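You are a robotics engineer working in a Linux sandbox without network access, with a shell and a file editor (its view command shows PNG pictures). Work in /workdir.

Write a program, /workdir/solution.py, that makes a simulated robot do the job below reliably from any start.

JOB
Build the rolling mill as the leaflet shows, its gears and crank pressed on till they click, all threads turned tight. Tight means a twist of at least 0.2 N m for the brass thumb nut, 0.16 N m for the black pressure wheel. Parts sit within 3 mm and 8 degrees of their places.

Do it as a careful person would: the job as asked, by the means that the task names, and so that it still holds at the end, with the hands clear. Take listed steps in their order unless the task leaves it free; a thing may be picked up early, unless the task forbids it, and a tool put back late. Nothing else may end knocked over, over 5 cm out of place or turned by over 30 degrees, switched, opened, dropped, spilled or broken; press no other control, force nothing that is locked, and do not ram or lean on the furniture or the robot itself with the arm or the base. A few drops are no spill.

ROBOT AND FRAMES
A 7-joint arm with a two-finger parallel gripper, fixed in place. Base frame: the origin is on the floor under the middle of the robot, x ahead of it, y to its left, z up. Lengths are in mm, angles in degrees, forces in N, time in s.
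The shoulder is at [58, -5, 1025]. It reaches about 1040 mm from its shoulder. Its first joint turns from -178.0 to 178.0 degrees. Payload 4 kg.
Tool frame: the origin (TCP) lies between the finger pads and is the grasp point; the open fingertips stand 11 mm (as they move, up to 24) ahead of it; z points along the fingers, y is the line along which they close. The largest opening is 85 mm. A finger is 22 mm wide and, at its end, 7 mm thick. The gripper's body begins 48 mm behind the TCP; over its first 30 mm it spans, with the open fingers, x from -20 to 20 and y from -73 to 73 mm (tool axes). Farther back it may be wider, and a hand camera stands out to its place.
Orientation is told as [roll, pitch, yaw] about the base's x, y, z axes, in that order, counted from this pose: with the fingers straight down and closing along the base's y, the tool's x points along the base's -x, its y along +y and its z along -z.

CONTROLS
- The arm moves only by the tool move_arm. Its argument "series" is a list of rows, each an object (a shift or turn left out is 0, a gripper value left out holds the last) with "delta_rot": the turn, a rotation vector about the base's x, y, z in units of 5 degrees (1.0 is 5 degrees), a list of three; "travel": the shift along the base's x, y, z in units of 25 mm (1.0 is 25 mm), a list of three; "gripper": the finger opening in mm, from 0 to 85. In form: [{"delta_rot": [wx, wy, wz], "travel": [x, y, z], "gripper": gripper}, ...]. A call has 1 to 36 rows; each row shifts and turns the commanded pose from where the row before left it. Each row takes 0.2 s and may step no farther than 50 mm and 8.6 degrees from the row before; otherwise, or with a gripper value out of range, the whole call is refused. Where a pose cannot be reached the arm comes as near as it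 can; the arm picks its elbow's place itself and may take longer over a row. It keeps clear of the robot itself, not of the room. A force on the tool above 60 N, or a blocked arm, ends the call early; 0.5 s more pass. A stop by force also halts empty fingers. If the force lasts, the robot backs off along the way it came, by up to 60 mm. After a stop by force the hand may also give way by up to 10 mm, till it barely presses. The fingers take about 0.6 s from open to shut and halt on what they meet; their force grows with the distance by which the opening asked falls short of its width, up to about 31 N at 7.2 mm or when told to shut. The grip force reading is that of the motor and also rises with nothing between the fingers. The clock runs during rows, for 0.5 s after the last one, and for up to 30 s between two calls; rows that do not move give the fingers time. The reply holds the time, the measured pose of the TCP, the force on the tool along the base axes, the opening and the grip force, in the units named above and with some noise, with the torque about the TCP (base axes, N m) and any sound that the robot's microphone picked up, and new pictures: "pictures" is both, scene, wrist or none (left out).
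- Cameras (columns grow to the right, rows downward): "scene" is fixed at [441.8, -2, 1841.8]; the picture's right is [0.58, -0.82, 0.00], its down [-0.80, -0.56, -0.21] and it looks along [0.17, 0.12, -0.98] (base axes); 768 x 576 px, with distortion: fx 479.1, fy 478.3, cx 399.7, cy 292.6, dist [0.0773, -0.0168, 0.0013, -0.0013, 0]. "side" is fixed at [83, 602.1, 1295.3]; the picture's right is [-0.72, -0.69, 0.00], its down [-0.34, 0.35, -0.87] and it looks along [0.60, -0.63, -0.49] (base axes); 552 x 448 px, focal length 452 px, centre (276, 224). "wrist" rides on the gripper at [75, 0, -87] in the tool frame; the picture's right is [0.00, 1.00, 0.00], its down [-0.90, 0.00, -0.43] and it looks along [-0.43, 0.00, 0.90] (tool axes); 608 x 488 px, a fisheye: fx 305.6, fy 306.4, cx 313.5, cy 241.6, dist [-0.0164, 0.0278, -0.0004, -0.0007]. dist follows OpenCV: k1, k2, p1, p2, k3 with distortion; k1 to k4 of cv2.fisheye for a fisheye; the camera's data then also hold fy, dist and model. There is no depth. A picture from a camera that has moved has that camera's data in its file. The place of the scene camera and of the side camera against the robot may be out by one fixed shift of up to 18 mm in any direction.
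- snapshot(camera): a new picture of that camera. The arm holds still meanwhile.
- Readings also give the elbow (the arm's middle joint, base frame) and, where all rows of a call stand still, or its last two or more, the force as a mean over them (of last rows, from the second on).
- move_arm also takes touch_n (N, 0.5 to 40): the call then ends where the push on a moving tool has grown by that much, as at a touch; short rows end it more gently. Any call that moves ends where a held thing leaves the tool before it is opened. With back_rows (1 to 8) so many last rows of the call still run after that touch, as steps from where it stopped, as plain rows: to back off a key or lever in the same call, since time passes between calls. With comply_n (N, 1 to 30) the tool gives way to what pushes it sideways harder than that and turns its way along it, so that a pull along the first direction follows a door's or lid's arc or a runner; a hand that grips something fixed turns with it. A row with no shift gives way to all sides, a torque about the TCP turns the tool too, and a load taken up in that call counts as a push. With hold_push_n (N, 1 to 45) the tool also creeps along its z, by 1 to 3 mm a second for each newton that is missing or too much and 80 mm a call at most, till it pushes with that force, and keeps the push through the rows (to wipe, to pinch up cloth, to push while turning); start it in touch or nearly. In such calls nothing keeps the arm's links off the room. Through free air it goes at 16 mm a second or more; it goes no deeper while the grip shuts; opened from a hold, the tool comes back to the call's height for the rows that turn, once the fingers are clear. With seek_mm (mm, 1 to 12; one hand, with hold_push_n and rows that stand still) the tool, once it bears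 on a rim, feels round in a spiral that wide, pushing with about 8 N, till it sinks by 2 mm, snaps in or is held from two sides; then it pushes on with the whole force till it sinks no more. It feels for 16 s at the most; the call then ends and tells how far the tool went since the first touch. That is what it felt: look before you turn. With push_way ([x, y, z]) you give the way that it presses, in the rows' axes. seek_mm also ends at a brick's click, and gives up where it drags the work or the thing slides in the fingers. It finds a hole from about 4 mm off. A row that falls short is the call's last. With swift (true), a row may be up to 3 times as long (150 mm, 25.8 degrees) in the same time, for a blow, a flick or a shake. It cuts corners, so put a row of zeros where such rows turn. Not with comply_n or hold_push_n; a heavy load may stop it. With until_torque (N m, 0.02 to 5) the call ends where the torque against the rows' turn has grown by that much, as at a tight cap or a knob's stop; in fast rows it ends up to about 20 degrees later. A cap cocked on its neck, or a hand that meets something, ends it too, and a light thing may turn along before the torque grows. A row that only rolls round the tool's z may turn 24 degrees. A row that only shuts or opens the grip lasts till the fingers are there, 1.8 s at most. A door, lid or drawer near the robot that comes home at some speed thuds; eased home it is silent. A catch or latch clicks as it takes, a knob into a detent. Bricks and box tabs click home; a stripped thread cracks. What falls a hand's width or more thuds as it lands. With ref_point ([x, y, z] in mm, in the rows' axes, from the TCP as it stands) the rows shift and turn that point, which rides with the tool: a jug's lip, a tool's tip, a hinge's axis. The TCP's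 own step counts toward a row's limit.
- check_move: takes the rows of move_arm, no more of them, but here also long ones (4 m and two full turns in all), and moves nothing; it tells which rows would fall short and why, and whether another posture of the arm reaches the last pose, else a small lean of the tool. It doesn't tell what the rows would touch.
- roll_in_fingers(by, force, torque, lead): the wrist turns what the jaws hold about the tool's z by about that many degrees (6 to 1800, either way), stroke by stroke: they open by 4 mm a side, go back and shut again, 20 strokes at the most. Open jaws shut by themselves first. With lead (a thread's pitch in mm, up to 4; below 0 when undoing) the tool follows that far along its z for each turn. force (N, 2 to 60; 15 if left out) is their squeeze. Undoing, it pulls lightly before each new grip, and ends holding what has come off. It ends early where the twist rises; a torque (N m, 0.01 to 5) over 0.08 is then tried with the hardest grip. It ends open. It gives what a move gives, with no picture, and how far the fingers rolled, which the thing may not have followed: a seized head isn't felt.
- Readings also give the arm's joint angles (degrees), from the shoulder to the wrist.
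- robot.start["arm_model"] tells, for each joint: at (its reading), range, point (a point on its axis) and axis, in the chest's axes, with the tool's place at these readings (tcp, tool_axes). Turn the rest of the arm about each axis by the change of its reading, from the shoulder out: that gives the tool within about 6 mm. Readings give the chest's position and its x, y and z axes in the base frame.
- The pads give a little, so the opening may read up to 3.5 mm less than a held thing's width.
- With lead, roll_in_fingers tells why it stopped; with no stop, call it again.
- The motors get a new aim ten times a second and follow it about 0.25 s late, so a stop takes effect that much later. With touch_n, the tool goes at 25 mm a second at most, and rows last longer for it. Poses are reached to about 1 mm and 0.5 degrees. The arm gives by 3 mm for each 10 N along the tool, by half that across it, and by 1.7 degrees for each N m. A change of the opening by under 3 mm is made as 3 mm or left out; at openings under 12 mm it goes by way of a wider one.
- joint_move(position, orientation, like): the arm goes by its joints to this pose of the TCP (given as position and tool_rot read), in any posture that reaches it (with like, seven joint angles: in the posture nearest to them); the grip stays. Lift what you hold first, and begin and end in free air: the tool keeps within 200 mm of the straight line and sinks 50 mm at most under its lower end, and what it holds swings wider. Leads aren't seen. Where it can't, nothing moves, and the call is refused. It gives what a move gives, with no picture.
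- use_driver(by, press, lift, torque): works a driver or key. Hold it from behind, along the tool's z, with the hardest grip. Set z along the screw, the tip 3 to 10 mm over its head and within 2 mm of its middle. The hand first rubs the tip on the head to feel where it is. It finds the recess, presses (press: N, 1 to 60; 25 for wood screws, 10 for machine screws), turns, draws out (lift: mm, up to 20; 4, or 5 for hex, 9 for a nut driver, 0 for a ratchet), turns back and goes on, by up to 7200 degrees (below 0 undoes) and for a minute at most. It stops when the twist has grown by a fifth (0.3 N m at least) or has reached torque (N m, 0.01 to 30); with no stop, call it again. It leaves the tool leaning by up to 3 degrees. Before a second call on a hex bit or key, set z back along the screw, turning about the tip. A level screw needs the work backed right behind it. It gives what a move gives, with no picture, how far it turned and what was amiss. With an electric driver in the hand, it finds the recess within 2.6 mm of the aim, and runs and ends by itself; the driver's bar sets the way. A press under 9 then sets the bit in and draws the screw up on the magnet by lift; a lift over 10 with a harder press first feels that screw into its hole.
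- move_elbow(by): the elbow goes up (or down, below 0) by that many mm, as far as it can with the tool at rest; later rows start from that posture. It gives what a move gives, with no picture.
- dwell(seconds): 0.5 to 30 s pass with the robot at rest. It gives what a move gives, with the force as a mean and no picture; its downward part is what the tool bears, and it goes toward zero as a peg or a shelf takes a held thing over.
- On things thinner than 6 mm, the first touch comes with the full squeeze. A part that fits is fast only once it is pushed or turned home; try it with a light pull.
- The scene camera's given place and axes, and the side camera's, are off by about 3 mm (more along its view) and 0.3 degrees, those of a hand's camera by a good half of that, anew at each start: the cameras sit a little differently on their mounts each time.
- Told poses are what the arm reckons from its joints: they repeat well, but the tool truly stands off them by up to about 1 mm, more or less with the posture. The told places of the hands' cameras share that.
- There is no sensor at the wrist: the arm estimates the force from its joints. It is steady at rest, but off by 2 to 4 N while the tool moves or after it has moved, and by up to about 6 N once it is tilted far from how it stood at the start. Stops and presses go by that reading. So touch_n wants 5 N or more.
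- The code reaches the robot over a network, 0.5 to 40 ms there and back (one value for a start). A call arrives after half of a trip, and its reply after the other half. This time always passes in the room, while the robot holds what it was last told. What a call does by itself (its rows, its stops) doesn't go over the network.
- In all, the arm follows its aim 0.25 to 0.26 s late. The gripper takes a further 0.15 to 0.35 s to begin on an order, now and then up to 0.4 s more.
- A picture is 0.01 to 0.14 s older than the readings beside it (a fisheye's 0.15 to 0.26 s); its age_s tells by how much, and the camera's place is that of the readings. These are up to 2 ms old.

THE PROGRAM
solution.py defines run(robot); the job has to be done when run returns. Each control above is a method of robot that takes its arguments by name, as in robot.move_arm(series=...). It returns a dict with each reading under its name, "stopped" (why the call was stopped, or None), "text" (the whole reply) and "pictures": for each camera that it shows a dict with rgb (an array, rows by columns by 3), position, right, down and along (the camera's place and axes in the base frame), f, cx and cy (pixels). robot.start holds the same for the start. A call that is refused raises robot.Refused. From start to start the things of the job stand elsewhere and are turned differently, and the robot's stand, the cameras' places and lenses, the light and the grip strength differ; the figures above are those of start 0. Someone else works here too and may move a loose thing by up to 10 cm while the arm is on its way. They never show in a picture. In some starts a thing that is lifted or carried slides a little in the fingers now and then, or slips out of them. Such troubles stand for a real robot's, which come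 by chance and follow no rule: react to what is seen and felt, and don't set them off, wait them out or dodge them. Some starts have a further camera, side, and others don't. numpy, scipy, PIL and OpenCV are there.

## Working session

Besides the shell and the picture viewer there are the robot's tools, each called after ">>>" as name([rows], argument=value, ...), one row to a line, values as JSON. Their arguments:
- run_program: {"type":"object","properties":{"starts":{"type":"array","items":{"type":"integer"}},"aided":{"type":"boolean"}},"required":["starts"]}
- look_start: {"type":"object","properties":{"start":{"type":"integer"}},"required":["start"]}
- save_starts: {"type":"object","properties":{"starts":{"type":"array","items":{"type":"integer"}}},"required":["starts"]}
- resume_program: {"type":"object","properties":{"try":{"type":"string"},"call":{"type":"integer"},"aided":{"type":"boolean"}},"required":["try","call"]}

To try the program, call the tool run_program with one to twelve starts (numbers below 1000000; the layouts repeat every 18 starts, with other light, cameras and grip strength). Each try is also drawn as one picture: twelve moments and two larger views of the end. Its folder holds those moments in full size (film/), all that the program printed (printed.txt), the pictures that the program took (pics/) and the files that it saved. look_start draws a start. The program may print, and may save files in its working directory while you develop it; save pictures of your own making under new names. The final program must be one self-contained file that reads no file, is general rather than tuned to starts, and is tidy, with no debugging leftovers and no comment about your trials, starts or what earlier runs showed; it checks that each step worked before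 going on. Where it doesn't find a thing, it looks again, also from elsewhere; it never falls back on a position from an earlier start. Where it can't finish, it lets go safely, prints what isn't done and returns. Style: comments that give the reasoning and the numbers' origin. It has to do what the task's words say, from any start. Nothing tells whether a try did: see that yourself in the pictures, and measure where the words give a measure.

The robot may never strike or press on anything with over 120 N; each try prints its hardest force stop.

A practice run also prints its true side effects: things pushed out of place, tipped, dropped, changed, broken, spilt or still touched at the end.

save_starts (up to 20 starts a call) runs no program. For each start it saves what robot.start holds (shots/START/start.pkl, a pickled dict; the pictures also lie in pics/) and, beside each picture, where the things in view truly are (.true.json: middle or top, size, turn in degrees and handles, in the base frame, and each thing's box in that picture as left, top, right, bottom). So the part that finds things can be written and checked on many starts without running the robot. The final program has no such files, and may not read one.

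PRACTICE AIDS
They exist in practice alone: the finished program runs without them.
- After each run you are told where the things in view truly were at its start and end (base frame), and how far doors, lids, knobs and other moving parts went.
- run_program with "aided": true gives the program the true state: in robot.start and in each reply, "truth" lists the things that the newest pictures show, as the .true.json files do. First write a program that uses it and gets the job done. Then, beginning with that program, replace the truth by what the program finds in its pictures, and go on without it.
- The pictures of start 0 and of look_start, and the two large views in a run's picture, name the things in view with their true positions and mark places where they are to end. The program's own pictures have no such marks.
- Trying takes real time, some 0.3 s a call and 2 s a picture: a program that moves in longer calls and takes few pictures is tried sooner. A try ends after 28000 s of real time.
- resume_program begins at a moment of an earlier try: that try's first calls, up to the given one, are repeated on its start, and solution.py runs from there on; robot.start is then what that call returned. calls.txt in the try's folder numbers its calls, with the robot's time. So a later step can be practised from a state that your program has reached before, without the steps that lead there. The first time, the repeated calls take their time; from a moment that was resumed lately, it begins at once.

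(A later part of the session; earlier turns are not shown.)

```bash
cd /workdir; cat src/30_view.py src/40_arm.py
```

```text
# ---------------------------------------------------------------- pictures

class View:
    """One picture with its camera. For the hand's camera also the tool's pose and opening."""

    def __init__(self, picture, tool=None, opening=None):
        self.rgb = np.ascontiguousarray(picture["rgb"])
        self.f = np.array([picture["f"], picture.get("fy", picture["f"])])
        self.centre = np.array([picture["cx"], picture["cy"]])
        self.dist = np.array(picture.get("dist", np.zeros(5)), float)
        self.fisheye = picture.get("model") == "fisheye"
        self.told = shift(picture["position"])
        axes = np.array([picture["right"], picture["down"], picture["along"]]).T
        self.told[:3, :3] = Rotation.from_matrix(axes).as_matrix()
        self.pose, self.tool, self.opening = self.told, tool, opening
        # The root evens out light and shade, so that edges count alike in both.
        soft = cv2.GaussianBlur(self.rgb.astype(np.float32), (0, 0), 0.7)
        self.image = np.sqrt((soft + 6) / np.percentile(soft, 70)).astype(np.float32)

    @property
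    def eye(self):
        return self.pose[:3, 3]

    def edge_maps(self):
        """For eight directions, how clearly an edge runs across each within a pixel (0 to 1)."""
        gx, gy = (cv2.Sobel(self.image, cv2.CV_32F, *order) / 8 for order in ((1, 0), (0, 1)))
        slope = np.array([norm(gx * np.cos(t) + gy * np.sin(t)) for t in np.arange(8) * np.pi / 8])
        clear = np.clip((slope - np.roll(slope, 4, 0) - 0.012) / 0.04, 0, 1).astype(np.float32)
        return np.array([cv2.GaussianBlur(cv2.dilate(m, np.ones((3, 3))), (0, 0), 0.7) for m in clear])

    def lens(self, q):
        """The pixels of points given in the camera's axes (OpenCV's two lens models)."""
        x, y, z, k = q[..., 0], q[..., 1], q[..., 2], self.dist
        if self.fisheye:
            r = np.hypot(x, y) + 1e-9
            t = np.arctan2(r, z)
            t2 = t * t
            gain = t * (1 + t2 * (k[0] + t2 * (k[1] + t2 * (k[2] + t2 * k[3])))) / r
            u, v = x * gain, y * gain
        else:
            x, y = x / np.maximum(z, 1), y / np.maximum(z, 1)
            r2 = np.minimum(x * x + y * y, 1.5)
            gain = 1 + r2 * (k[0] + r2 * (k[1] + r2 * k[4]))
            u = x * gain + 2 * k[2] * x * y + k[3] * (r2 + 2 * x * x)
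            v = y * gain + 2 * k[3] * x * y + k[2] * (r2 + 2 * y * y)
        return np.stack([u, v], -1) * self.f + self.centre

    def project(self, points):
        return self.lens(apply(inv(self.pose), points))

    def rays(self, pixels):
        matrix = np.array([[self.f[0], 0, self.centre[0]], [0, self.f[1], self.centre[1]], [0, 0, 1]])
        undo = cv2.fisheye.undistortPoints if self.fisheye else cv2.undistortPoints
        flat = undo(np.array(pixels, float).reshape(-1, 1, 2), matrix, self.dist)[:, 0]
        rays = unit(np.c_[flat, np.ones(len(flat))] @ self.pose[:3, :3].T)
        return rays.reshape(np.shape(pixels)[:-1] + (3,))

    def on_level(self, pixels, z):
        rays = self.rays(pixels)
        return self.eye + rays * (z - self.eye[2]) / rays[..., 2:]

    def within(self, pixels, border=4):
        size = np.array(self.rgb.shape[1::-1])
        inside = ((pixels > border) & (pixels < size - 1 - border)).all(-1)
        # The fisheye's corners are black.
        return inside & (norm((pixels - self.centre) / self.f) < 1.1) if self.fisheye else inside

    def cover(self, shape, pose):
        """The mask of the pixels that a shape covers, its cuts included."""
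        mask = np.zeros(self.rgb.shape[:2], np.uint8)
        for hull in shape.hulls:
            q = apply(inv(self.pose) @ pose, hull)
            q = q[q[:, 2] > 20]
            if len(q) > 2:
                corners = cv2.convexHull(np.round(self.lens(q) * 8).astype(np.int32))
                cv2.fillConvexPoly(mask, corners, 1, shift=3)
        return mask > 0

    def open_pixels(self):
        """The mask of the pixels that show the room rather than the hand or the lens's rim."""
        mask = self.within(np.indices(self.rgb.shape[:2])[::-1].transpose(1, 2, 0))
        return mask if self.tool is None else mask & ~self.cover(hand_shape(self.opening, 1.0), self.tool)

    def marked(self, mask, points):
        """A mask's values where the points appear."""
        pixels = np.clip(np.round(self.project(points)).astype(int), 0, np.array(mask.shape[::-1]) - 1)
        return mask[pixels[..., 1], pixels[..., 0]]


def grow(mask, by):
    return cv2.dilate(mask.astype(np.uint8), np.ones((2 * by + 1, 2 * by + 1))) > 0


def sample(image, pixels):
    """The image's values at pixels of any array shape."""
    flat = np.asarray(pixels, np.float32).reshape(-1, 2)
    # OpenCV takes maps of under 32768 a side.
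    grid = np.resize(flat, (len(flat) // 1024 + 1, 1024, 2))
    values = cv2.remap(image, grid, None, cv2.INTER_LINEAR, borderMode=cv2.BORDER_REPLICATE)
    return values.reshape((-1,) + image.shape[2:])[:len(flat)].reshape(pixels.shape[:-1] + image.shape[2:])


def visible_edges(view, shape, pose, others=()):
    """The edge rows (own axes) of a shape that neither it, the hand nor the others hide."""
    rows = shape.seen_edges(apply(inv(pose), view.eye))
    rows = rows[view.within(view.project(apply(pose, rows[:, :3])))]
    if view.tool is not None and not view.marked(view.open_pixels, apply(pose, rows[:, :3])).all():
        others = [(hand_shape(view.opening, 1.0), view.tool), *others]
    middle = apply(pose, shape.middle)
    for other, place in others:
        aside = norm(np.cross(apply(place, other.middle) - middle, unit(view.eye - middle)))
        if aside < shape.radius + other.radius:
            back = inv(place)
            rows = rows[~other.hides(apply(back @ pose, rows[:, :3]), apply(back, view.eye))]
    return rows


def edge_pixels(view, rows, local):
    """Pixels and pixel normals of edge rows, given the shape's pose in the camera's axes."""
    pixels = view.lens(apply(local, rows[:, :3]))
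    way = unit(view.lens(apply(local, rows[:, :3] + 0.2 * rows[:, 3:])) - pixels)
    return pixels, way[:, ::-1] * [1, -1]


def nearest_edges(view, pixels, normals, reach):
    """How far along each normal the picture's edge lies (px), and how clear it is (0 to 1)."""
    steps = np.arange(-reach - 1.5, reach + 1.6, 0.5)
    line = pixels[:, None] + steps[:, None] * normals[:, None]
    side = (normals[:, ::-1] * [1, -1])[:, None]
    left, mid, right = (sample(view.image, line + s * side) for s in (-1, 0, 1))
    profile = (left + mid + right) / 3
    # An edge that crosses the line aslant belongs to something else.
    slope = norm(profile[:, 2:] - profile[:, :-2])
    clear = slope - 0.5 * norm(left - right)[:, 1:-1]
    a, b, c = slope[:, :-2], slope[:, 1:-1], slope[:, 2:]
    # Wood grain and sensor noise stay under a slope of 0.015; a part's edges have 0.03 and more.
    strength = np.clip(clear[:, 1:-1] - 0.012, 0, None) * ((b >= a) & (b > c))
    best = np.argmax(np.sqrt(strength) * np.exp(-(steps[2:-2] / reach) ** 2), 1)
    pick = np.arange(len(best)), best
    offset = steps[2:-2][best] + 0.25 * (a - c)[pick] / np.minimum((a - 2 * b + c)[pick], -1e-6)
    return np.clip(offset, -reach - 1, reach + 1), np.minimum(strength[pick] / 0.03, 1)


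def fit_edges(terms, spread, reaches=(4, 3, 2, 1.5, 1.5), start=None):
    """The parameters that lay model edges on the pictures' edges, and the share that then match.

    Each term is (view, edge rows, function from the parameters to the pose in the camera's axes).
    spread tells how far each parameter is expected to be from 0; one with 0 stays fixed.
    """
    spread = np.asarray(spread, float)
    free = np.flatnonzero(spread)
    x = np.zeros(len(spread)) if start is None else np.array(start, float)
    terms = [term for term in terms if len(term[1]) >= 8]
    if not terms:
        return x, 0.0
    for reach in reaches:
        slopes, misses, weights = [], [], []
        for view, rows, local in terms:
            pixels, normals = edge_pixels(view, rows, local(x))
            miss, weight = nearest_edges(view, pixels, normals, reach)
            moved = [view.lens(apply(local(x + 0.01 * e), rows[:, :3])) for e in np.eye(len(x))[free]]
            slopes.append(((np.reshape(moved, (-1,) + pixels.shape) - pixels) * normals).sum(2).T / 0.01)
            misses.append(miss)
            weights.append(weight)
        slope, miss, weight = np.vstack(slopes), np.hstack(misses), np.hstack(weights)
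        step, prior = np.zeros(len(free)), 1 / spread[free] ** 2
        for _ in range(5):
            w = weight / (1 + ((miss - slope @ step) / (0.35 * reach)) ** 2)
            step = np.linalg.solve(slope.T @ (w[:, None] * slope) + np.diag(prior),
                                   slope.T @ (w * miss) - prior * x[free])
        x[free] += step
    return x, float(np.mean(weight * (np.abs(miss - slope @ step) < 1)))


def fit_pose(views, shape, pose, spread, others=(), reaches=(4, 3, 2, 1.5, 1.5)):
    """A shape's pose refined in the views (spread as for nudge), and the share of matched edges."""
    terms = [(view, visible_edges(view, shape, pose, others),
              lambda x, back=inv(view.pose): back @ nudge(pose, x)) for view in views]
    x, score = fit_edges(terms, spread, reaches)
    return nudge(pose, x), score


def search(view, shape, poses, reach, mask):
    """Each pose slid level by up to reach mm to where its edges in the mask match best, best first."""
    found = []
    for pose in poses:
        rows = shape.seen_edges(apply(inv(pose), view.eye))
        rows = rows[view.marked(mask, apply(pose, rows[:, :3]))]
        if len(rows) < 25:
            continue
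        pixels, normals = edge_pixels(view, rows[::len(rows) // 200 + 1], inv(view.pose) @ pose)
        middle = apply(pose, shape.middle)
        most = int(reach * view.f[0] / norm(middle - view.eye)) + 1
        steps = np.arange(-most, most + 1, most // 14 + 1)
        way = np.round(np.arctan2(normals[:, 1], normals[:, 0]) * 8 / np.pi).astype(int) % 8
        column, row = np.round(pixels).astype(int).T[..., None, None]
        _, height, width = view.edge_maps.shape
        match = view.edge_maps[way[:, None, None], np.clip(row + steps[:, None], 0, height - 1),
                               np.clip(column + steps, 0, width - 1)].mean(0)
        best = steps[list(np.unravel_index(match.argmax(), match.shape))][::-1]
        found.append((match.max(), shift(view.on_level(view.project(middle) + best, middle[2]) - middle) @ pose))
    return [pose for _, pose in sorted(found, key=lambda entry: -entry[0])]


# ---------------------------------------------------------------- the arm

FINGERS_DOWN = np.diag([-1.0, 1.0, -1.0, 1.0])


class Trouble(Exception):
    """A step did not go as it should."""


def lean_to(way):
    """The least turn that takes straight down to the given direction."""
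    return turn(unit(np.cross(-Z, way)), angle_between(-Z, way))


class Arm:
    """The robot's controls in terms of poses, with a model of what the arm can reach."""

    def __init__(self, robot):
        self.robot = robot
        start, model = robot.start, robot.start["arm_model"]
        joints = np.array(model["point"])
        self.shoulder = np.array(start["chest position"]) + [joints[0][0], joints[0][1], joints[1][2]]
        self.upper, self.fore = norm(joints[3] - joints[1]), norm(joints[5] - joints[3])
        self.hand = norm(model["tcp"] - joints[5])
        self.sounds = []
        self.read(start)
        self.mount = inv(self.pose) @ View(start["pictures"]["wrist"]).told     # the camera in tool axes
        self.aim, self.readings = self.pose.copy(), 1

    def read(self, reply):
        self.reply, self.opening = reply, reply["opening"]
        self.pose = shift(reply["position"])
        self.pose[:3, :3] = Rotation.from_euler("xyz", reply["tool_rot"], degrees=True).as_matrix()
        self.pose = self.pose @ FINGERS_DOWN
        self.force = np.array(reply.get("mean force", reply["wrist_force"]), float)
        self.sounds += re.findall("click|thud|crack", reply["text"])
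        return reply

    @property
    def place(self):
        return self.pose[:3, 3]

    def posture(self, poses):
        """With the elbow up: the wrist's distance from the shoulder, its bend and its roll."""
        x, y, z, place = np.moveaxis(poses[..., :3, :], -1, 0)
        line = place - self.hand * z - self.shoulder
        span, side = norm(line), unit(np.cross(Z, line))
        cosine = np.clip((self.upper ** 2 + span ** 2 - self.fore ** 2) / (2 * self.upper * span), -1, 1)[..., None]
        fore = unit(line - self.upper * unit(cosine * line + np.sqrt(1 - cosine ** 2) * np.cross(line, side)))
        # Where the fingers point above the forearm's line, the wrist bends the other way.
        way = np.sign((np.cross(fore, z) * side).sum(-1))
        bend = way * np.degrees(np.arccos(np.clip((fore * z).sum(-1), -1, 1)))
        return span, bend, np.degrees(np.arctan2((fore * y).sum(-1), (fore * x).sum(-1)))

    def strain(self, poses):
        """0 for a comfortable pose, rising toward the joints' ends, infinite beyond them.

        Past 130 degrees of roll the arm swings its elbow out sideways, and a wrist that is
        nearly straight has to spin fast, so both are avoided.
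        """
        span, bend, roll = self.posture(poses)
        slack = self.upper + self.fore - span
        strain = sum(np.maximum(0, excess) for excess in (
            (25 - slack) / 10, (bend - 100) / 10, (abs(roll) - 115) / 8, (330 - span) / 30))
        return np.where((slack < 4) | (span < 270) | (bend < 12) | (bend > 113) | (abs(roll) > 140), np.inf, strain)

    def facing(self, point):
        return heading(np.asarray(point)[:2] - self.shoulder[:2])

    def stance(self, point, lean=0.0, spin=0.0):
        """A tool pose: the fingers lean away from the robot; at spin 0 the camera is beyond them."""
        return (shift(point) @ turn(Z, self.facing(point)) @ turn(Y, -lean)
                @ turn(Z, 180 + spin) @ FINGERS_DOWN)

    def spin(self, pose):
        """The tool's turn about its z, counted so that it has no jump within the wrist's range."""
        yaw = heading((inv(lean_to(pose[:3, 2])) @ pose)[:3, 0])
        wrist = self.facing(pose[:3, 3] - self.hand * pose[:3, 2])
        return wrist + wrap(yaw - wrist)

    def sweep(self, a, b):
        """Poses along the straight way from a to b that keep the wrist's roll off its stop."""
        spins = self.spin(a), self.spin(b)
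        swing = abs(spins[1] - spins[0]) + angle_between(a[:3, 2], b[:3, 2])
        count = int(max(norm(b[:3, 3] - a[:3, 3]) / 44, swing / 8)) + 1
        poses = []
        for part in np.arange(1, count + 1) / count:
            mix = (1 - part) * a + part * b
            poses.append(shift(mix[:3, 3]) @ lean_to(mix[:3, 2])
                         @ turn(Z, 180 + np.interp(part, (0, 1), spins)) @ FINGERS_DOWN)
        return poses

    def move(self, *poses, grip=None, pace=45.0, rest=0, picture=False, **options):
        """Goes through the poses in straight lines, pace mm a row. Returns why it stopped, or None."""
        rows, last = [], self.aim
        for pose in poses or [self.aim]:
            way, rot = pose[:3, 3] - last[:3, 3], turn_between(last, pose)
            count = int(max(norm(way) / pace, norm(rot) / 8.4)) + 1
            rows += [{"travel": (way / count / 25).tolist(), "delta_rot": (rot / count / 5).tolist()}
                     for _ in range(count)]
            last = pose
        rows += [{"travel": [0, 0, 0]} for _ in range(rest)]
        if grip is not None:
            rows[0]["gripper"] = float(np.clip(grip, 0, 85))
        moved = norm(last[:3, 3] - self.aim[:3, 3]) > 1.5
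        while rows:
            series, rows = rows[:36], rows[36:]
            shown = {"pictures": "wrist"} if picture and not rows else {}
            reply = self.read(self.robot.move_arm(series=series, **shown, **options))
            stopped = reply["stopped"] or ("out of reach" if "out of reach" in reply["text"] else None)
            if stopped or "hold_push_n" in options:
                self.lose_aim()
                return stopped
        # The tool lands about 0.3 mm off the commanded pose, which is not told: a running mean
        # of the readings since the last stop finds it.
        self.aim = last.copy()
        if moved and rest and not options:
            self.readings += 1
            self.aim = between(self.aim, self.pose, 1 / min(self.readings, 6))
        return None

    def lose_aim(self):
        self.aim, self.readings = self.pose.copy(), 0

    def go(self, *poses, **options):
        """A move through free air."""
        stopped = self.move(*poses, **options)
        if stopped:
            raise Trouble(f"a move ended early: {stopped}")

    def look(self, *poses, **options):
        """Moves, comes to rest and takes a picture with the hand's camera."""
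        self.go(*poses, rest=3, picture=True, **options)
        view = View(self.reply["pictures"]["wrist"], self.pose, self.opening)
        view.pose = self.pose @ self.mount
        return view

    def within_reach(self, pose):
        """The pose with the fingers leaned outward as far as it takes to reach it."""
        axis = unit(np.cross(pose[:3, 3] - self.shoulder, Z))
        for lean in range(60):
            leaning = nudge(pose, np.r_[0, 0, 0, lean * axis])
            if self.posture(leaning)[0] < self.upper + self.fore - 4:
                break
        return leaning

    def unwind(self, point):
        """Takes up the posture that the model assumes, elbow up and wrist mid-range, at a point."""
        raised = at(self.aim, [*self.aim[:2, 3], point[2]])
        roll = 0.8 * self.reply["joint angles"][6]
        self.go(*[raised @ turn(Z, roll * part) for part in np.linspace(0, 1, 5)])
        pose = self.stance(point)
        self.go(*self.sweep(self.aim, pose))
        if abs(self.reply["joint angles"][2]) > 25:
            angles = Rotation.from_matrix((pose @ FINGERS_DOWN)[:3, :3]).as_euler("xyz", degrees=True)
            self.read(self.robot.joint_move(position=pose[:3, 3].tolist(), orientation=angles.tolist(),
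                                            like=[float(self.facing(point)), 15, 0, 85, 0, 80, 0]))
            self.lose_aim()
```

```bash
cd /workdir; cat src/50_bench.py src/60_plan.py
```

```text
# ---------------------------------------------------------------- finding things

def tint(logs):
    """Brightness, red over green and green over blue from the logarithms of R, G and B."""
    return np.stack([logs[..., 1], logs[..., 0] - logs[..., 1], logs[..., 1] - logs[..., 2]], -1)


class Bench:
    """What is known of the table top, the mill and the things round it."""

    def __init__(self, mill):
        self.mill, self.level = mill, mill[2, 3]
        self.things, self.stands = [], []
        self.area = Box((-330, 530), (-240, 400), 1e3)      # until the table's edges are seen
        self.leaflet = mill @ shift(0, 140, 0)
        self.wood = None

    def solids(self, *but):
        return [(FRAME, self.mill)] + [(t.shape, t.pose) for t in self.things if t not in but]

    def colours(self, view):
        """Each pixel's colour class. Colours are taken relative to the wood nearby, which takes
        out the light's and the camera's cast; the bounds lie midway between the materials."""
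        if not hasattr(view, "colours"):
            tints = tint(2 * np.log(view.image))
            if self.wood is None:
                ring = [self.mill @ turn(Z, angle) @ [radius, 0, 0, 1]
                        for angle in range(0, 360, 5) for radius in (110, 130, 150)]
                pixels = view.project(np.array(ring)[:, :3])
                self.wood = np.median(sample(tints, pixels[view.within(pixels)]), 0)
            small = tints[::4, ::4]
            wooden = view.open_pixels[::4, ::4] & (norm((small - self.wood) / [1.5, 0.08, 0.13]) < 1)
            wooden = wooden.astype(np.float32)[..., None].repeat(3, 2)
            sums, counts = (sum(w * cv2.GaussianBlur(m, (0, 0), s) for s, w in ((7, 1), (30, 0.02)))
                            for m in (wooden * small, wooden))
            view.tints = tints - cv2.resize((sums + 1e-5 * self.wood) / (counts + 1e-5), tints.shape[1::-1])
            light, red, yellow = view.tints.transpose(2, 0, 1)
            view.colours = np.select(
                [red < -0.33, (red > 0.35) & (red > yellow),
                 (light < -0.9) & (yellow < 0.2) | (light < -0.25) & (red + yellow < -0.2),
                 red + yellow < -0.25, (yellow - 2.5 * red > 0.15) & (yellow > 0.25),
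                 (red > 0.05) & (yellow > 0.1), (light > 0.28) & (yellow > -0.1), abs(light) < 0.4],
                range(OTHER), OTHER).astype(np.uint8)
        return view.colours

    def painted(self, view, kind):
        """The mask of the pixels that have a kind's colours; dark steel may pass for black."""
        also = {RED: BLACK, STEEL: BLACK, BLACK: STEEL, BRASS: GLARE, BRONZE: GLARE}.get(kind.colour)
        return (self.colours(view) == kind.colour) | (self.colours(view) == also)

    def unexplained(self, view, *but):
        taken = np.any([view.cover(shape, pose) for shape, pose in self.solids(*but)], 0)
        return view.open_pixels & ~grow(taken, 2)

    def table_pixels(self, view):
        if not hasattr(view, "table"):
            pixels = np.indices(view.rgb.shape[:2])[::-1, 1::3, 1::3].transpose(1, 2, 0)
            table = self.on_table(view.on_level(pixels, self.level), 3) & (view.rays(pixels)[..., 2] < -0.3)
            view.table = cv2.resize(table.astype(np.uint8), view.rgb.shape[1::-1]) > 0
        return view.table

    def overlap(self, view, kind, pose, free):
        """The share of its outline that has its colour, less the share of a band round it that has."""
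        inside, painted = view.cover(kind.shape, pose), self.painted(view, kind)
        band = grow(inside, 4) & ~grow(inside, 1) & free & self.table_pixels(view)
        inside = ~grow(~inside, 1)
        if (inside & free).sum() <= 0.4 * inside.sum() or not band.any():
            return None
        spilt = painted & (self.colours(view) != BLACK) if kind.colour == STEEL else painted
        share = painted[inside & free].mean() - spilt[band].mean()
        if kind.colour == BRONZE:
            # The two bearings differ in where their notch is, so the face opposite has to look even.
            back, out = (19, 1) if kind is UPPER else (0, -1)
            if out * unit(apply(inv(pose), view.eye))[2] > 0.5:
                light = sample(view.tints, view.project(apply(pose, [[0, y, back] for y in range(-10, 11)])))
                share -= np.clip(4 * (light[:, 0].std() - 0.03), 0, 0.4)
        if kind in (LONG, SHORT):
            # Likewise the rollers and their ends are told apart by what lies beyond the ends. Their
            # polished flanks mirror the wood, which costs them edges and colour: that is made up for.
            beyond = [[x, 0, 0] for d in range(5, 12) for x in (kind.shape.lo[0] - d, kind.shape.hi[0] + d)]
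            share += 0.2 - 0.8 * view.marked(grow(spilt, 1) & free & view.table, apply(pose, beyond)).mean()
        return share

    def blobs(self, view, free):
        """Patches of the parts' colours on the table: (colour, middle of what they show, pixels)."""
        for colour in range(GLARE):
            mask = np.isin(self.colours(view), [colour] + [GLARE] * (colour in (BRASS, BRONZE)))
            mask = (mask & free & self.table_pixels(view)).astype(np.uint8)
            mask = grow(cv2.morphologyEx(mask, cv2.MORPH_OPEN, np.ones((5, 5))), 1)
            count, labels, stats, centres = cv2.connectedComponentsWithStats(mask.astype(np.uint8))
            for k in range(1, count):
                point = view.on_level(centres[k], self.level + 15)
                area = stats[k, cv2.CC_STAT_AREA] * (norm(point - view.eye) / view.f[0]) ** 2
                # The least that a part shows is the crank handle's end, 170 square mm.
                if 130 < area < 20000 and norm(point - view.eye) < 600:
                    yield colour, point, np.nonzero(labels == k)

    def on_table(self, points, margin=0.0):
        """Which points lie over the table, short of its edges and of the leaflet."""
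        inside = self.area.distance(apply(inv(self.mill), points)) < -margin
        behind = Box(225, (0, 1e3), 1e3).distance(apply(inv(self.leaflet), points)) < margin
        return inside & ~behind

    def map_table(self, views):
        """Finds the table's edges and the leaflet's foot from where the views show bare wood."""
        grid = np.stack(np.meshgrid(np.arange(-600.0, 800, 4), np.arange(-400.0, 700, 4), 0), -1)[:, :, 0]
        seen, wooden = np.zeros((2,) + grid.shape[:2])
        for view in views:
            points = apply(self.mill, grid)
            masks = np.dstack([self.unexplained(view), self.colours(view) == WOOD]).astype(np.float32)
            free, wood = (sample(masks, view.project(points)) > 0.5).transpose(2, 0, 1)
            free &= unit(view.eye - points)[..., 2] > 0.5
            seen, wooden = seen + free, wooden + (free & wood)
        labels, _ = ndimage.label(ndimage.binary_opening(wooden > 0.2 * seen, iterations=2))
        top = labels == np.argmax(np.bincount(labels[labels > 0]))
        lo, hi = np.percentile(grid[top], (0.2, 99.8), axis=0)
        self.area = Box((lo[0] - 2, hi[0] + 2), (lo[1] - 2, hi[1] + 2), 1e3)
        # The leaflet hides a stretch of the table that is wider than any part, 140 mm.
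        hidden = ~top & (self.area.distance(grid * [1, 0, 1]) < 0) & (grid[..., 1] > 80)
        hidden = cv2.morphologyEx(hidden.astype(np.uint8), cv2.MORPH_OPEN, np.ones((35, 35))) > 0
        columns = np.flatnonzero(hidden.any(0))
        rim = grid[hidden.argmax(0)[columns], columns]
        lines = [shift(point) @ turn(Z, yaw) for point in rim[::3] for yaw in range(-30, 31)
                 if abs(point[0]) < 150]
        foot = max(lines, key=lambda line: (abs(apply(inv(line), rim)[:, 1]) < 4).sum())
        along, off, _ = apply(inv(foot), grid[~top & (self.area.distance(grid) < 0)]).T
        along = along[abs(off - 12) < 6]
        middle = max(range(-200, 200, 4), key=lambda x: (abs(along - x) < 210).sum())
        self.leaflet = self.mill @ foot @ shift(middle, 0, 0)

    def find_block(self, views):
        """The wooden block has the table's colour, but shows two dark holes 64 mm apart."""
        found = []
        for view in views:
            light = np.where(self.colours(view) >= BRONZE, view.tints[..., 0], 0).astype(np.float32)
            dark = (cv2.medianBlur(cv2.GaussianBlur(light, (0, 0), 5), 5) - cv2.GaussianBlur(light, (0, 0), 1.5))
            peaks = (dark == cv2.dilate(dark, np.ones((9, 9)))) & (dark > 0.15) & self.unexplained(view)
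            holes = [view.on_level(pixel[::-1], self.level + 15) for pixel in np.argwhere(peaks)]
            holes = [hole for hole in holes if self.on_table(hole) and norm(hole - view.eye) < 480]
            for a, b in itertools.combinations(holes, 2):
                if abs(norm(a - b) - 64) < 3:
                    pose = shift((a + b) / 2 - 15 * Z) @ turn(Z, heading(a - b))
                    found.append(fit_pose([view], BLOCK.shape, pose, [3, 3, 0, 0, 0, 3]))
        pose, score = max(found, key=lambda entry: entry[1], default=(None, 0))
        if score > 0.4:
            self.things.append(Thing(BLOCK, pose))
            self.things[-1].score = score

    def missing(self):
        return [kind for kind in PARTS if sum(t.kind is kind for t in self.things) < kind.count]

    def take_stock(self, views):
        """Names the patches that no known thing accounts for: first the parts that plainly lie
        as laid out, then, of the kinds still missing, also fallen and doubtful ones."""
        for rests, least in ((1, 1.35), (None, 1.35), (None, 1.15)):
            options = [(kind, rest) for kind in self.missing() for rest in kind.rests[:rests]]
            if not options:
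                break
            free = {view: self.unexplained(view) for view in views}
            patches = [(view, *blob) for view in views for blob in self.blobs(view, free[view])]
            new, tried = [], []
            for view, colour, point, pixels in sorted(patches, key=lambda p: self.remoteness(p[0], p[2])):
                if free[view][pixels].mean() < 0.45 or sum(c == colour and norm(p - point) < 25 for c, p in tried) > 1:
                    continue
                tried.append((colour, point))
                score, thing = self.identify(view, point, [o for o in options if o[0].colour == colour], free)
                if score > least:
                    thing.score = score; thing.alt = max([s for s, t in self.last if t.kind is not thing.kind] or [0])
                    new.append(thing)
                    free = {v: mask & ~grow(v.cover(thing.shape, thing.pose), 2) for v, mask in free.items()}
            for thing in sorted(new, key=lambda t: -t.score):
                if thing.kind in self.missing():
                    self.things.append(thing)

    def remoteness(self, view, point):
        """A point's distance from the camera, with more added the less is seen of its surroundings."""
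        if not hasattr(view, "clear"):
            view.clear = view.open_pixels & ~view.cover(FRAME, self.mill)
        ring = [point + 30 * turn(Z, angle)[:3, 0] for angle in range(0, 360, 45)]
        return norm(point - view.eye) + 400 * (1 - view.marked(view.clear, ring).mean())

    def identify(self, view, point, options, free):
        """The best (score, thing) among the (kind, rest) options for a patch seen at a point.

        The score adds the shares of matching edges and colour: 1.4 and more for the right part.
        """
        near = sorted((v for v in free if v is not view and self.remoteness(v, point) < 520),
                      key=lambda v: self.remoteness(v, point))
        views, found = [view] + near[:1], []
        for kind, rest in options:
            # Of the crank, the patch is its red handle; of a roller, its body.
            seen = kind.shape.hulls[{CRANK: -1, WHEEL: 2}.get(kind, 0)].mean(0)
            middle = view.on_level(view.project(point), self.level + apply(rest, seen)[2])
            poses = [shift(middle) @ turn(Z, yaw) @ shift(-apply(rest, seen)) @ rest
                     for yaw in kind.yaws(rest, 15 if kind.shape.radius < 40 else 6)]
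            possible = grow(self.painted(view, kind), 6) | ~free[view]
            poses = [p for p in poses if view.marked(possible, apply(p, kind.shape.points[::5])).mean() > 0.7]
            poses = search(view, kind.shape, poses, 6 + 0.35 * kind.shape.radius, free[view])[:2]
            for pose in poses + [p @ turn(Z, 180) for p in poses if kind in (LONG, SHORT)]:
                pose, edges = fit_pose(views, kind.shape, pose, [5, 5, 0, 0, 0, 8], self.solids())
                shares = [self.overlap(v, kind, pose, free[v]) for v in views]
                found.append((edges + np.mean([s for s in shares if s is not None] or [0]), Thing(kind, pose)))
        self.last = found
        return max(found, key=lambda entry: entry[0], default=(0, None))


# ---------------------------------------------------------------- planning grips

def rims(height, width, lowest=None, yaws=range(0, 180, 15), x=0.0):
    return [(shift(x, 0, height) @ turn(Z, yaw), width, lowest) for yaw in yaws]


# Where a kind can be gripped: (a pose in its axes whose y is the closing line, the width there,
# the least height in that pose's axes for the pads). The blocks keep their lower ends free for
# the slot; the steel tables are also taken off centre, since the columns flank their inner half.
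HANDLES = {
    LOWER: rims(12, 14.8, -2.5, [90]) + rims(9.5, 14.8, None, [90]) + rims(9.5, 28.3, None, [0]),
    SPACER: rims(26, 14.8, -7, [90]) + rims(17.25, 14.8, None, [90]) + rims(17.25, 28.3, None, [0]),
    LONG: rims(0, 33.8, -8, [0]),
    TABLE: rims(5, 43.6, None, [0]) + [(shift(0, y, 5) @ turn(Z, 90), 44, None) for y in (0, 12, 17, 21)],
    PLATE: rims(13.5, 26, -3.5),
    NUT: rims(9, 24.2, -5.5, [0]) + rims(7.75, 24.2, None, [0]),
    WHEEL: rims(38, 26.2, -5.5, [0]) + rims(26, 37, None, [0]),
    TEE: rims(22, 16, -12.5, (-15, 0, 15)) + rims(4, 49) + rims(31, 52, -15, [90]),
    BRASS_GEAR: [(turn(Y, 90), 35, -6.5)],
    CRANK: rims(8, 19.8) + rims(28, 14.8, -12, range(0, 180, 30), x=39),
}
HANDLES.update({UPPER: HANDLES[LOWER], SHORT: HANDLES[LONG], BLACK_GEAR: HANDLES[BRASS_GEAR]})
STEEPEST = 60       # leaning further, the hand's body would touch the table
FLOOR_GAP = 1.6     # the table's height is known to about 1 mm


class Grip:
    """The tool's pose in a part's axes, the part's width there, and how poor a hold that is."""

    def __init__(self, pose, width, cost):
        self.pose, self.width, self.cost = pose, width, cost


@functools.cache
def grips(kind):
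    """All ways to hold a kind. For each handle and lean, the pads are set where they cover the
    most of it while they clear the table under it, or under it in two rests for turning it over."""
    flips = kind.twins + ([] if kind.axis is None else [turn(kind.axis, 180)])
    offsets = np.array([[x, 0, z] for x in np.arange(-9.0, 10) for z in np.arange(-12, 6, 0.5)])
    found = []
    for handle, width, lowest in HANDLES[kind]:
        face = np.array([[x, width / 2 - 0.25, z] for x in range(-20, 21) for z in range(-20, 21)])
        face = face[kind.shape.distance(apply(handle, face)) < 0] * [1, 0, 1]
        corners = np.array(list(itertools.product((-11, 11), (-width / 2 - 12, width / 2 + 12), [0])))
        for lean in range(-180, 180, 5):
            leaning = handle @ turn(Y, lean)
            floors = [(rest @ flip @ leaning)[2] for rest in kind.rests for flip in flips]
            floors = [floor for floor in floors if angle_between(floor[:3], Z) < STEEPEST + 1]
            if not floors:
                continue
            points = apply(turn(Y, -lean), face) - offsets[:, None]
            covered = (abs(points[..., 0]) < 10.1) & (points[..., 2] > 0.4)
            weights = (covered / np.maximum(covered.sum(1, keepdims=True), 1))[..., None]
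            # How well the pads resist turning grows with the spread of their contact; 4 mm is ample.
            spread = np.sqrt(abs((weights * points ** 2).sum(1) - (weights * points).sum(1) ** 2).sum(1))
            cost = np.maximum(0, 4 - spread) * 0.6 + abs(offsets - [0, 0, -8]) @ [0.1, 0, 0.02]
            tips = offsets[:, None] + corners
            if lowest is not None:
                cost[apply(turn(Y, lean), tips)[..., 2].min(1) < lowest] = np.inf
            cost[spread < 1.1] = np.inf
            clear = [(tips @ floor[:3] + floor[3]).min(1) >= FLOOR_GAP for floor in floors]
            choices = [np.where(a & b, cost, np.inf) for a in clear for b in clear]
            for best in {np.argmin(choice) for choice in choices if choice.min() < np.inf}:
                for flip in (0, 180):
                    pose = leaning @ shift(offsets[best] + tip_reach(width) * Z) @ turn(Z, flip) @ FINGERS_DOWN
                    if gap(hand_shape(width + 3), pose, kind.shape, np.eye(4)) > 0.7:
                        found.append(Grip(pose, width, cost[best]))
    return found


def gap(a, pose_a, b, pose_b, enough=30.0):
    """About the least distance between two shapes, or enough if it is more."""
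    least = enough
    for one, other, change in ((a, b, inv(pose_b) @ pose_a), (b, a, inv(pose_a) @ pose_b)):
        points = apply(change, one.points)
        points = points[((points > other.lo - enough) & (points < other.hi + enough)).all(1)]
        if len(points):
            least = min(least, other.distance(points).min())
    return least


class Planner:
    """Chooses how to take a part to its goal: at once, or by way of free places on the table
    where it is beyond upright reach, hemmed in, or lying the wrong way for its last grip."""

    # The A3 leaflet leans back by 28 degrees on a prop of its own width.
    LEAFLET = Shape([Box(215, (-8, 150), (0, 300))], step=25)

    def __init__(self, arm, bench):
        self.arm, self.bench = arm, bench

    def room(self, shape, pose, *but, enough=6.0):
        """How near a shape comes to the things, the leaflet and the wall at the table's right."""
        bench = self.bench
        solids = bench.solids(*but) + bench.stands + [(self.LEAFLET, bench.leaflet @ turn(X, -28))]
        back = inv(pose)
        gaps = [gap(shape, pose, other, place, enough) for other, place in solids
                if shape.distance(apply(back @ place, other.middle)) < other.radius + enough]
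        return min(gaps + [enough, bench.area.hi[0] - 6 - apply(inv(bench.mill) @ pose, shape.points)[:, 0].max()])

    def opening(self, tool, width, thing, plays):
        """The widest of the openings that leave so much play and still fit in, and its room."""
        rooms = [self.room(hand_shape(width + plays[0]), tool, thing)]
        while rooms[-1] < 3 and len(rooms) < len(plays):
            rooms.append(self.room(hand_shape(width + plays[len(rooms)]), tool, thing))
        return width + plays[len(rooms) - 1], rooms[-1]

    def spots(self, thing):
        """The places with the most room round them, in bands of distance from the shoulder."""
        bench, area = self.bench, self.bench.area
        points = apply(bench.mill, [[x, y, 0] for x in np.arange(area.lo[0], area.hi[0] - 70, 12)
                                    for y in np.arange(area.lo[1], 200, 12)])
        points = points[bench.on_table(points, thing.shape.radius + 35)]
        room = np.full(len(points), 70.0)
        for shape, pose in bench.solids(thing) + bench.stands:
            flat = norm((points[:, None] - apply(pose, shape.points[::7]))[..., :2]).min(1)
            room = np.minimum(room, flat - (30 if shape is FRAME else 0) - thing.shape.radius)
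        merit = room - 0.03 * norm(points - thing.middle)
        bands = (norm((points - self.arm.shoulder)[:, :2]) // 70).astype(int)
        best = [np.argmax(np.where(bands == band, merit, -np.inf)) for band in range(5, 12) if band in bands]
        return [(points[k], (70 - merit[k]) / 40) for k in best if room[k] > 8]

    def route(self, thing, goals, fitting, shunned=()):
        """The first leg of the cheapest way to a goal: (cost, grip, the part's pose, where to,
        whether that is the goal). fitting(grip) tells what a grip costs as the last one."""
        kind, ways = thing.kind, grips(thing.kind)
        spins = [np.eye(4)] if kind.axis is None else [turn(kind.axis, a) for a in range(0, 360, 15)]
        twins = np.array([twin @ spin for twin in kind.twins for spin in spins])
        holds = np.array([grip.pose for grip in ways])
        lows = np.array([hand_shape(grip.width).corners for grip in ways])
        places, costs, checked = [], [], set()

        def add(pose, extra):
            tools = (pose @ twins)[:, None] @ holds
            lean = np.degrees(np.arccos(np.clip(-tools[..., 2, 2], -1, 1)))
            cost = np.full(lean.shape, np.inf)
            t, g = np.nonzero(lean < STEEPEST + 1)
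            height = (lows[g] @ tools[t, g, 2, :3, None]).min((1, 2)) + tools[t, g, 2, 3] - self.bench.level
            cost[t, g] = np.where(height < FLOOR_GAP - 0.5, np.inf, self.arm.strain(tools[t, g]) + lean[t, g] / 40
                                  + abs(self.arm.posture(tools[t, g])[2]) / 300)
            places.append(pose)
            costs.append(cost + extra)

        def cheapest(legs):
            """The best chain of (place, grip) pairs from place 0 to a goal in so many legs."""
            while True:
                table = np.array([cost.min(0) for cost in costs])
                left = [np.where([0 < k <= len(goals) for k in range(len(places))], 0, np.inf)]
                for _ in range(legs):
                    left.append((table + (table + left[-1][:, None]).min(0) + own).min(1))
                    left[-1][1:1 + len(goals)] = np.inf
                if left[-1][0] == np.inf:
                    return np.inf, None
                chain, place = [], 0
                for after in left[-2::-1]:
                    total = table[place] + own + table + after[:, None]
                    total[0] = np.inf
                    to, g = np.unravel_index(total.argmin(), total.shape)
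                    chain, place = chain + [(p, costs[p][:, g].argmin(), g) for p in (place, to)], to
                # Collisions take long to check, so only the best chain's grips are checked.
                if checked.issuperset(chain):
                    return left[-1][0] + 4 * legs, chain
                for p, t, g in set(chain) - checked:
                    checked.add((p, t, g))
                    plays = LEAVING if 0 < p <= len(goals) else TAKING
                    room = self.opening(places[p] @ twins[t] @ holds[g], ways[g].width, thing, plays)[1]
                    costs[p][t, g] += np.inf if room < 0.8 else 0.5 * max(0, 4 - room)

        own = np.array([grip.cost + 2 * shunned.count(grip) for grip in ways])
        add(thing.pose, 0)
        for goal in goals:
            add(goal, np.array([fitting(grip) for grip in ways]))
        best = cheapest(1)
        if best[0] > 10:
            rests = [rest for rest in kind.rests if not rest[2, 3] or rest is not kind.rests[0]]
            for rest in rests if abs(thing.pose[2, 2]) < 0.99 or thing.pose[2, 2] < 0 else [r for r in rests if r[2, 2] > 0.99]:
                for (spot, cost), yaw in itertools.product(self.spots(thing), kind.yaws(rest, 20)):
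                    add(shift(spot) @ turn(Z, yaw) @ shift(apply(rest, kind.shape.middle) * [-1, -1, 0]) @ rest, cost / 2)
            for legs in (2, 3, 4):
                if legs == 2 or best[0] == np.inf:
                    best = min(best, cheapest(legs), key=lambda entry: entry[0])
        if best[1] is None:
            return None
        (_, first, g), (to, last, _) = best[1][:2]
        self.chain = [(places[p] @ twins[t] @ holds[g], ways[g]) for p, t, g in best[1]]; self.n = len(checked)
        return best[0], ways[g], thing.pose @ twins[first], places[to] @ twins[last], to <= len(goals)


TAKING, LEAVING = (16, 9), (6,)     # by how much the fingers open beyond a part's width
```

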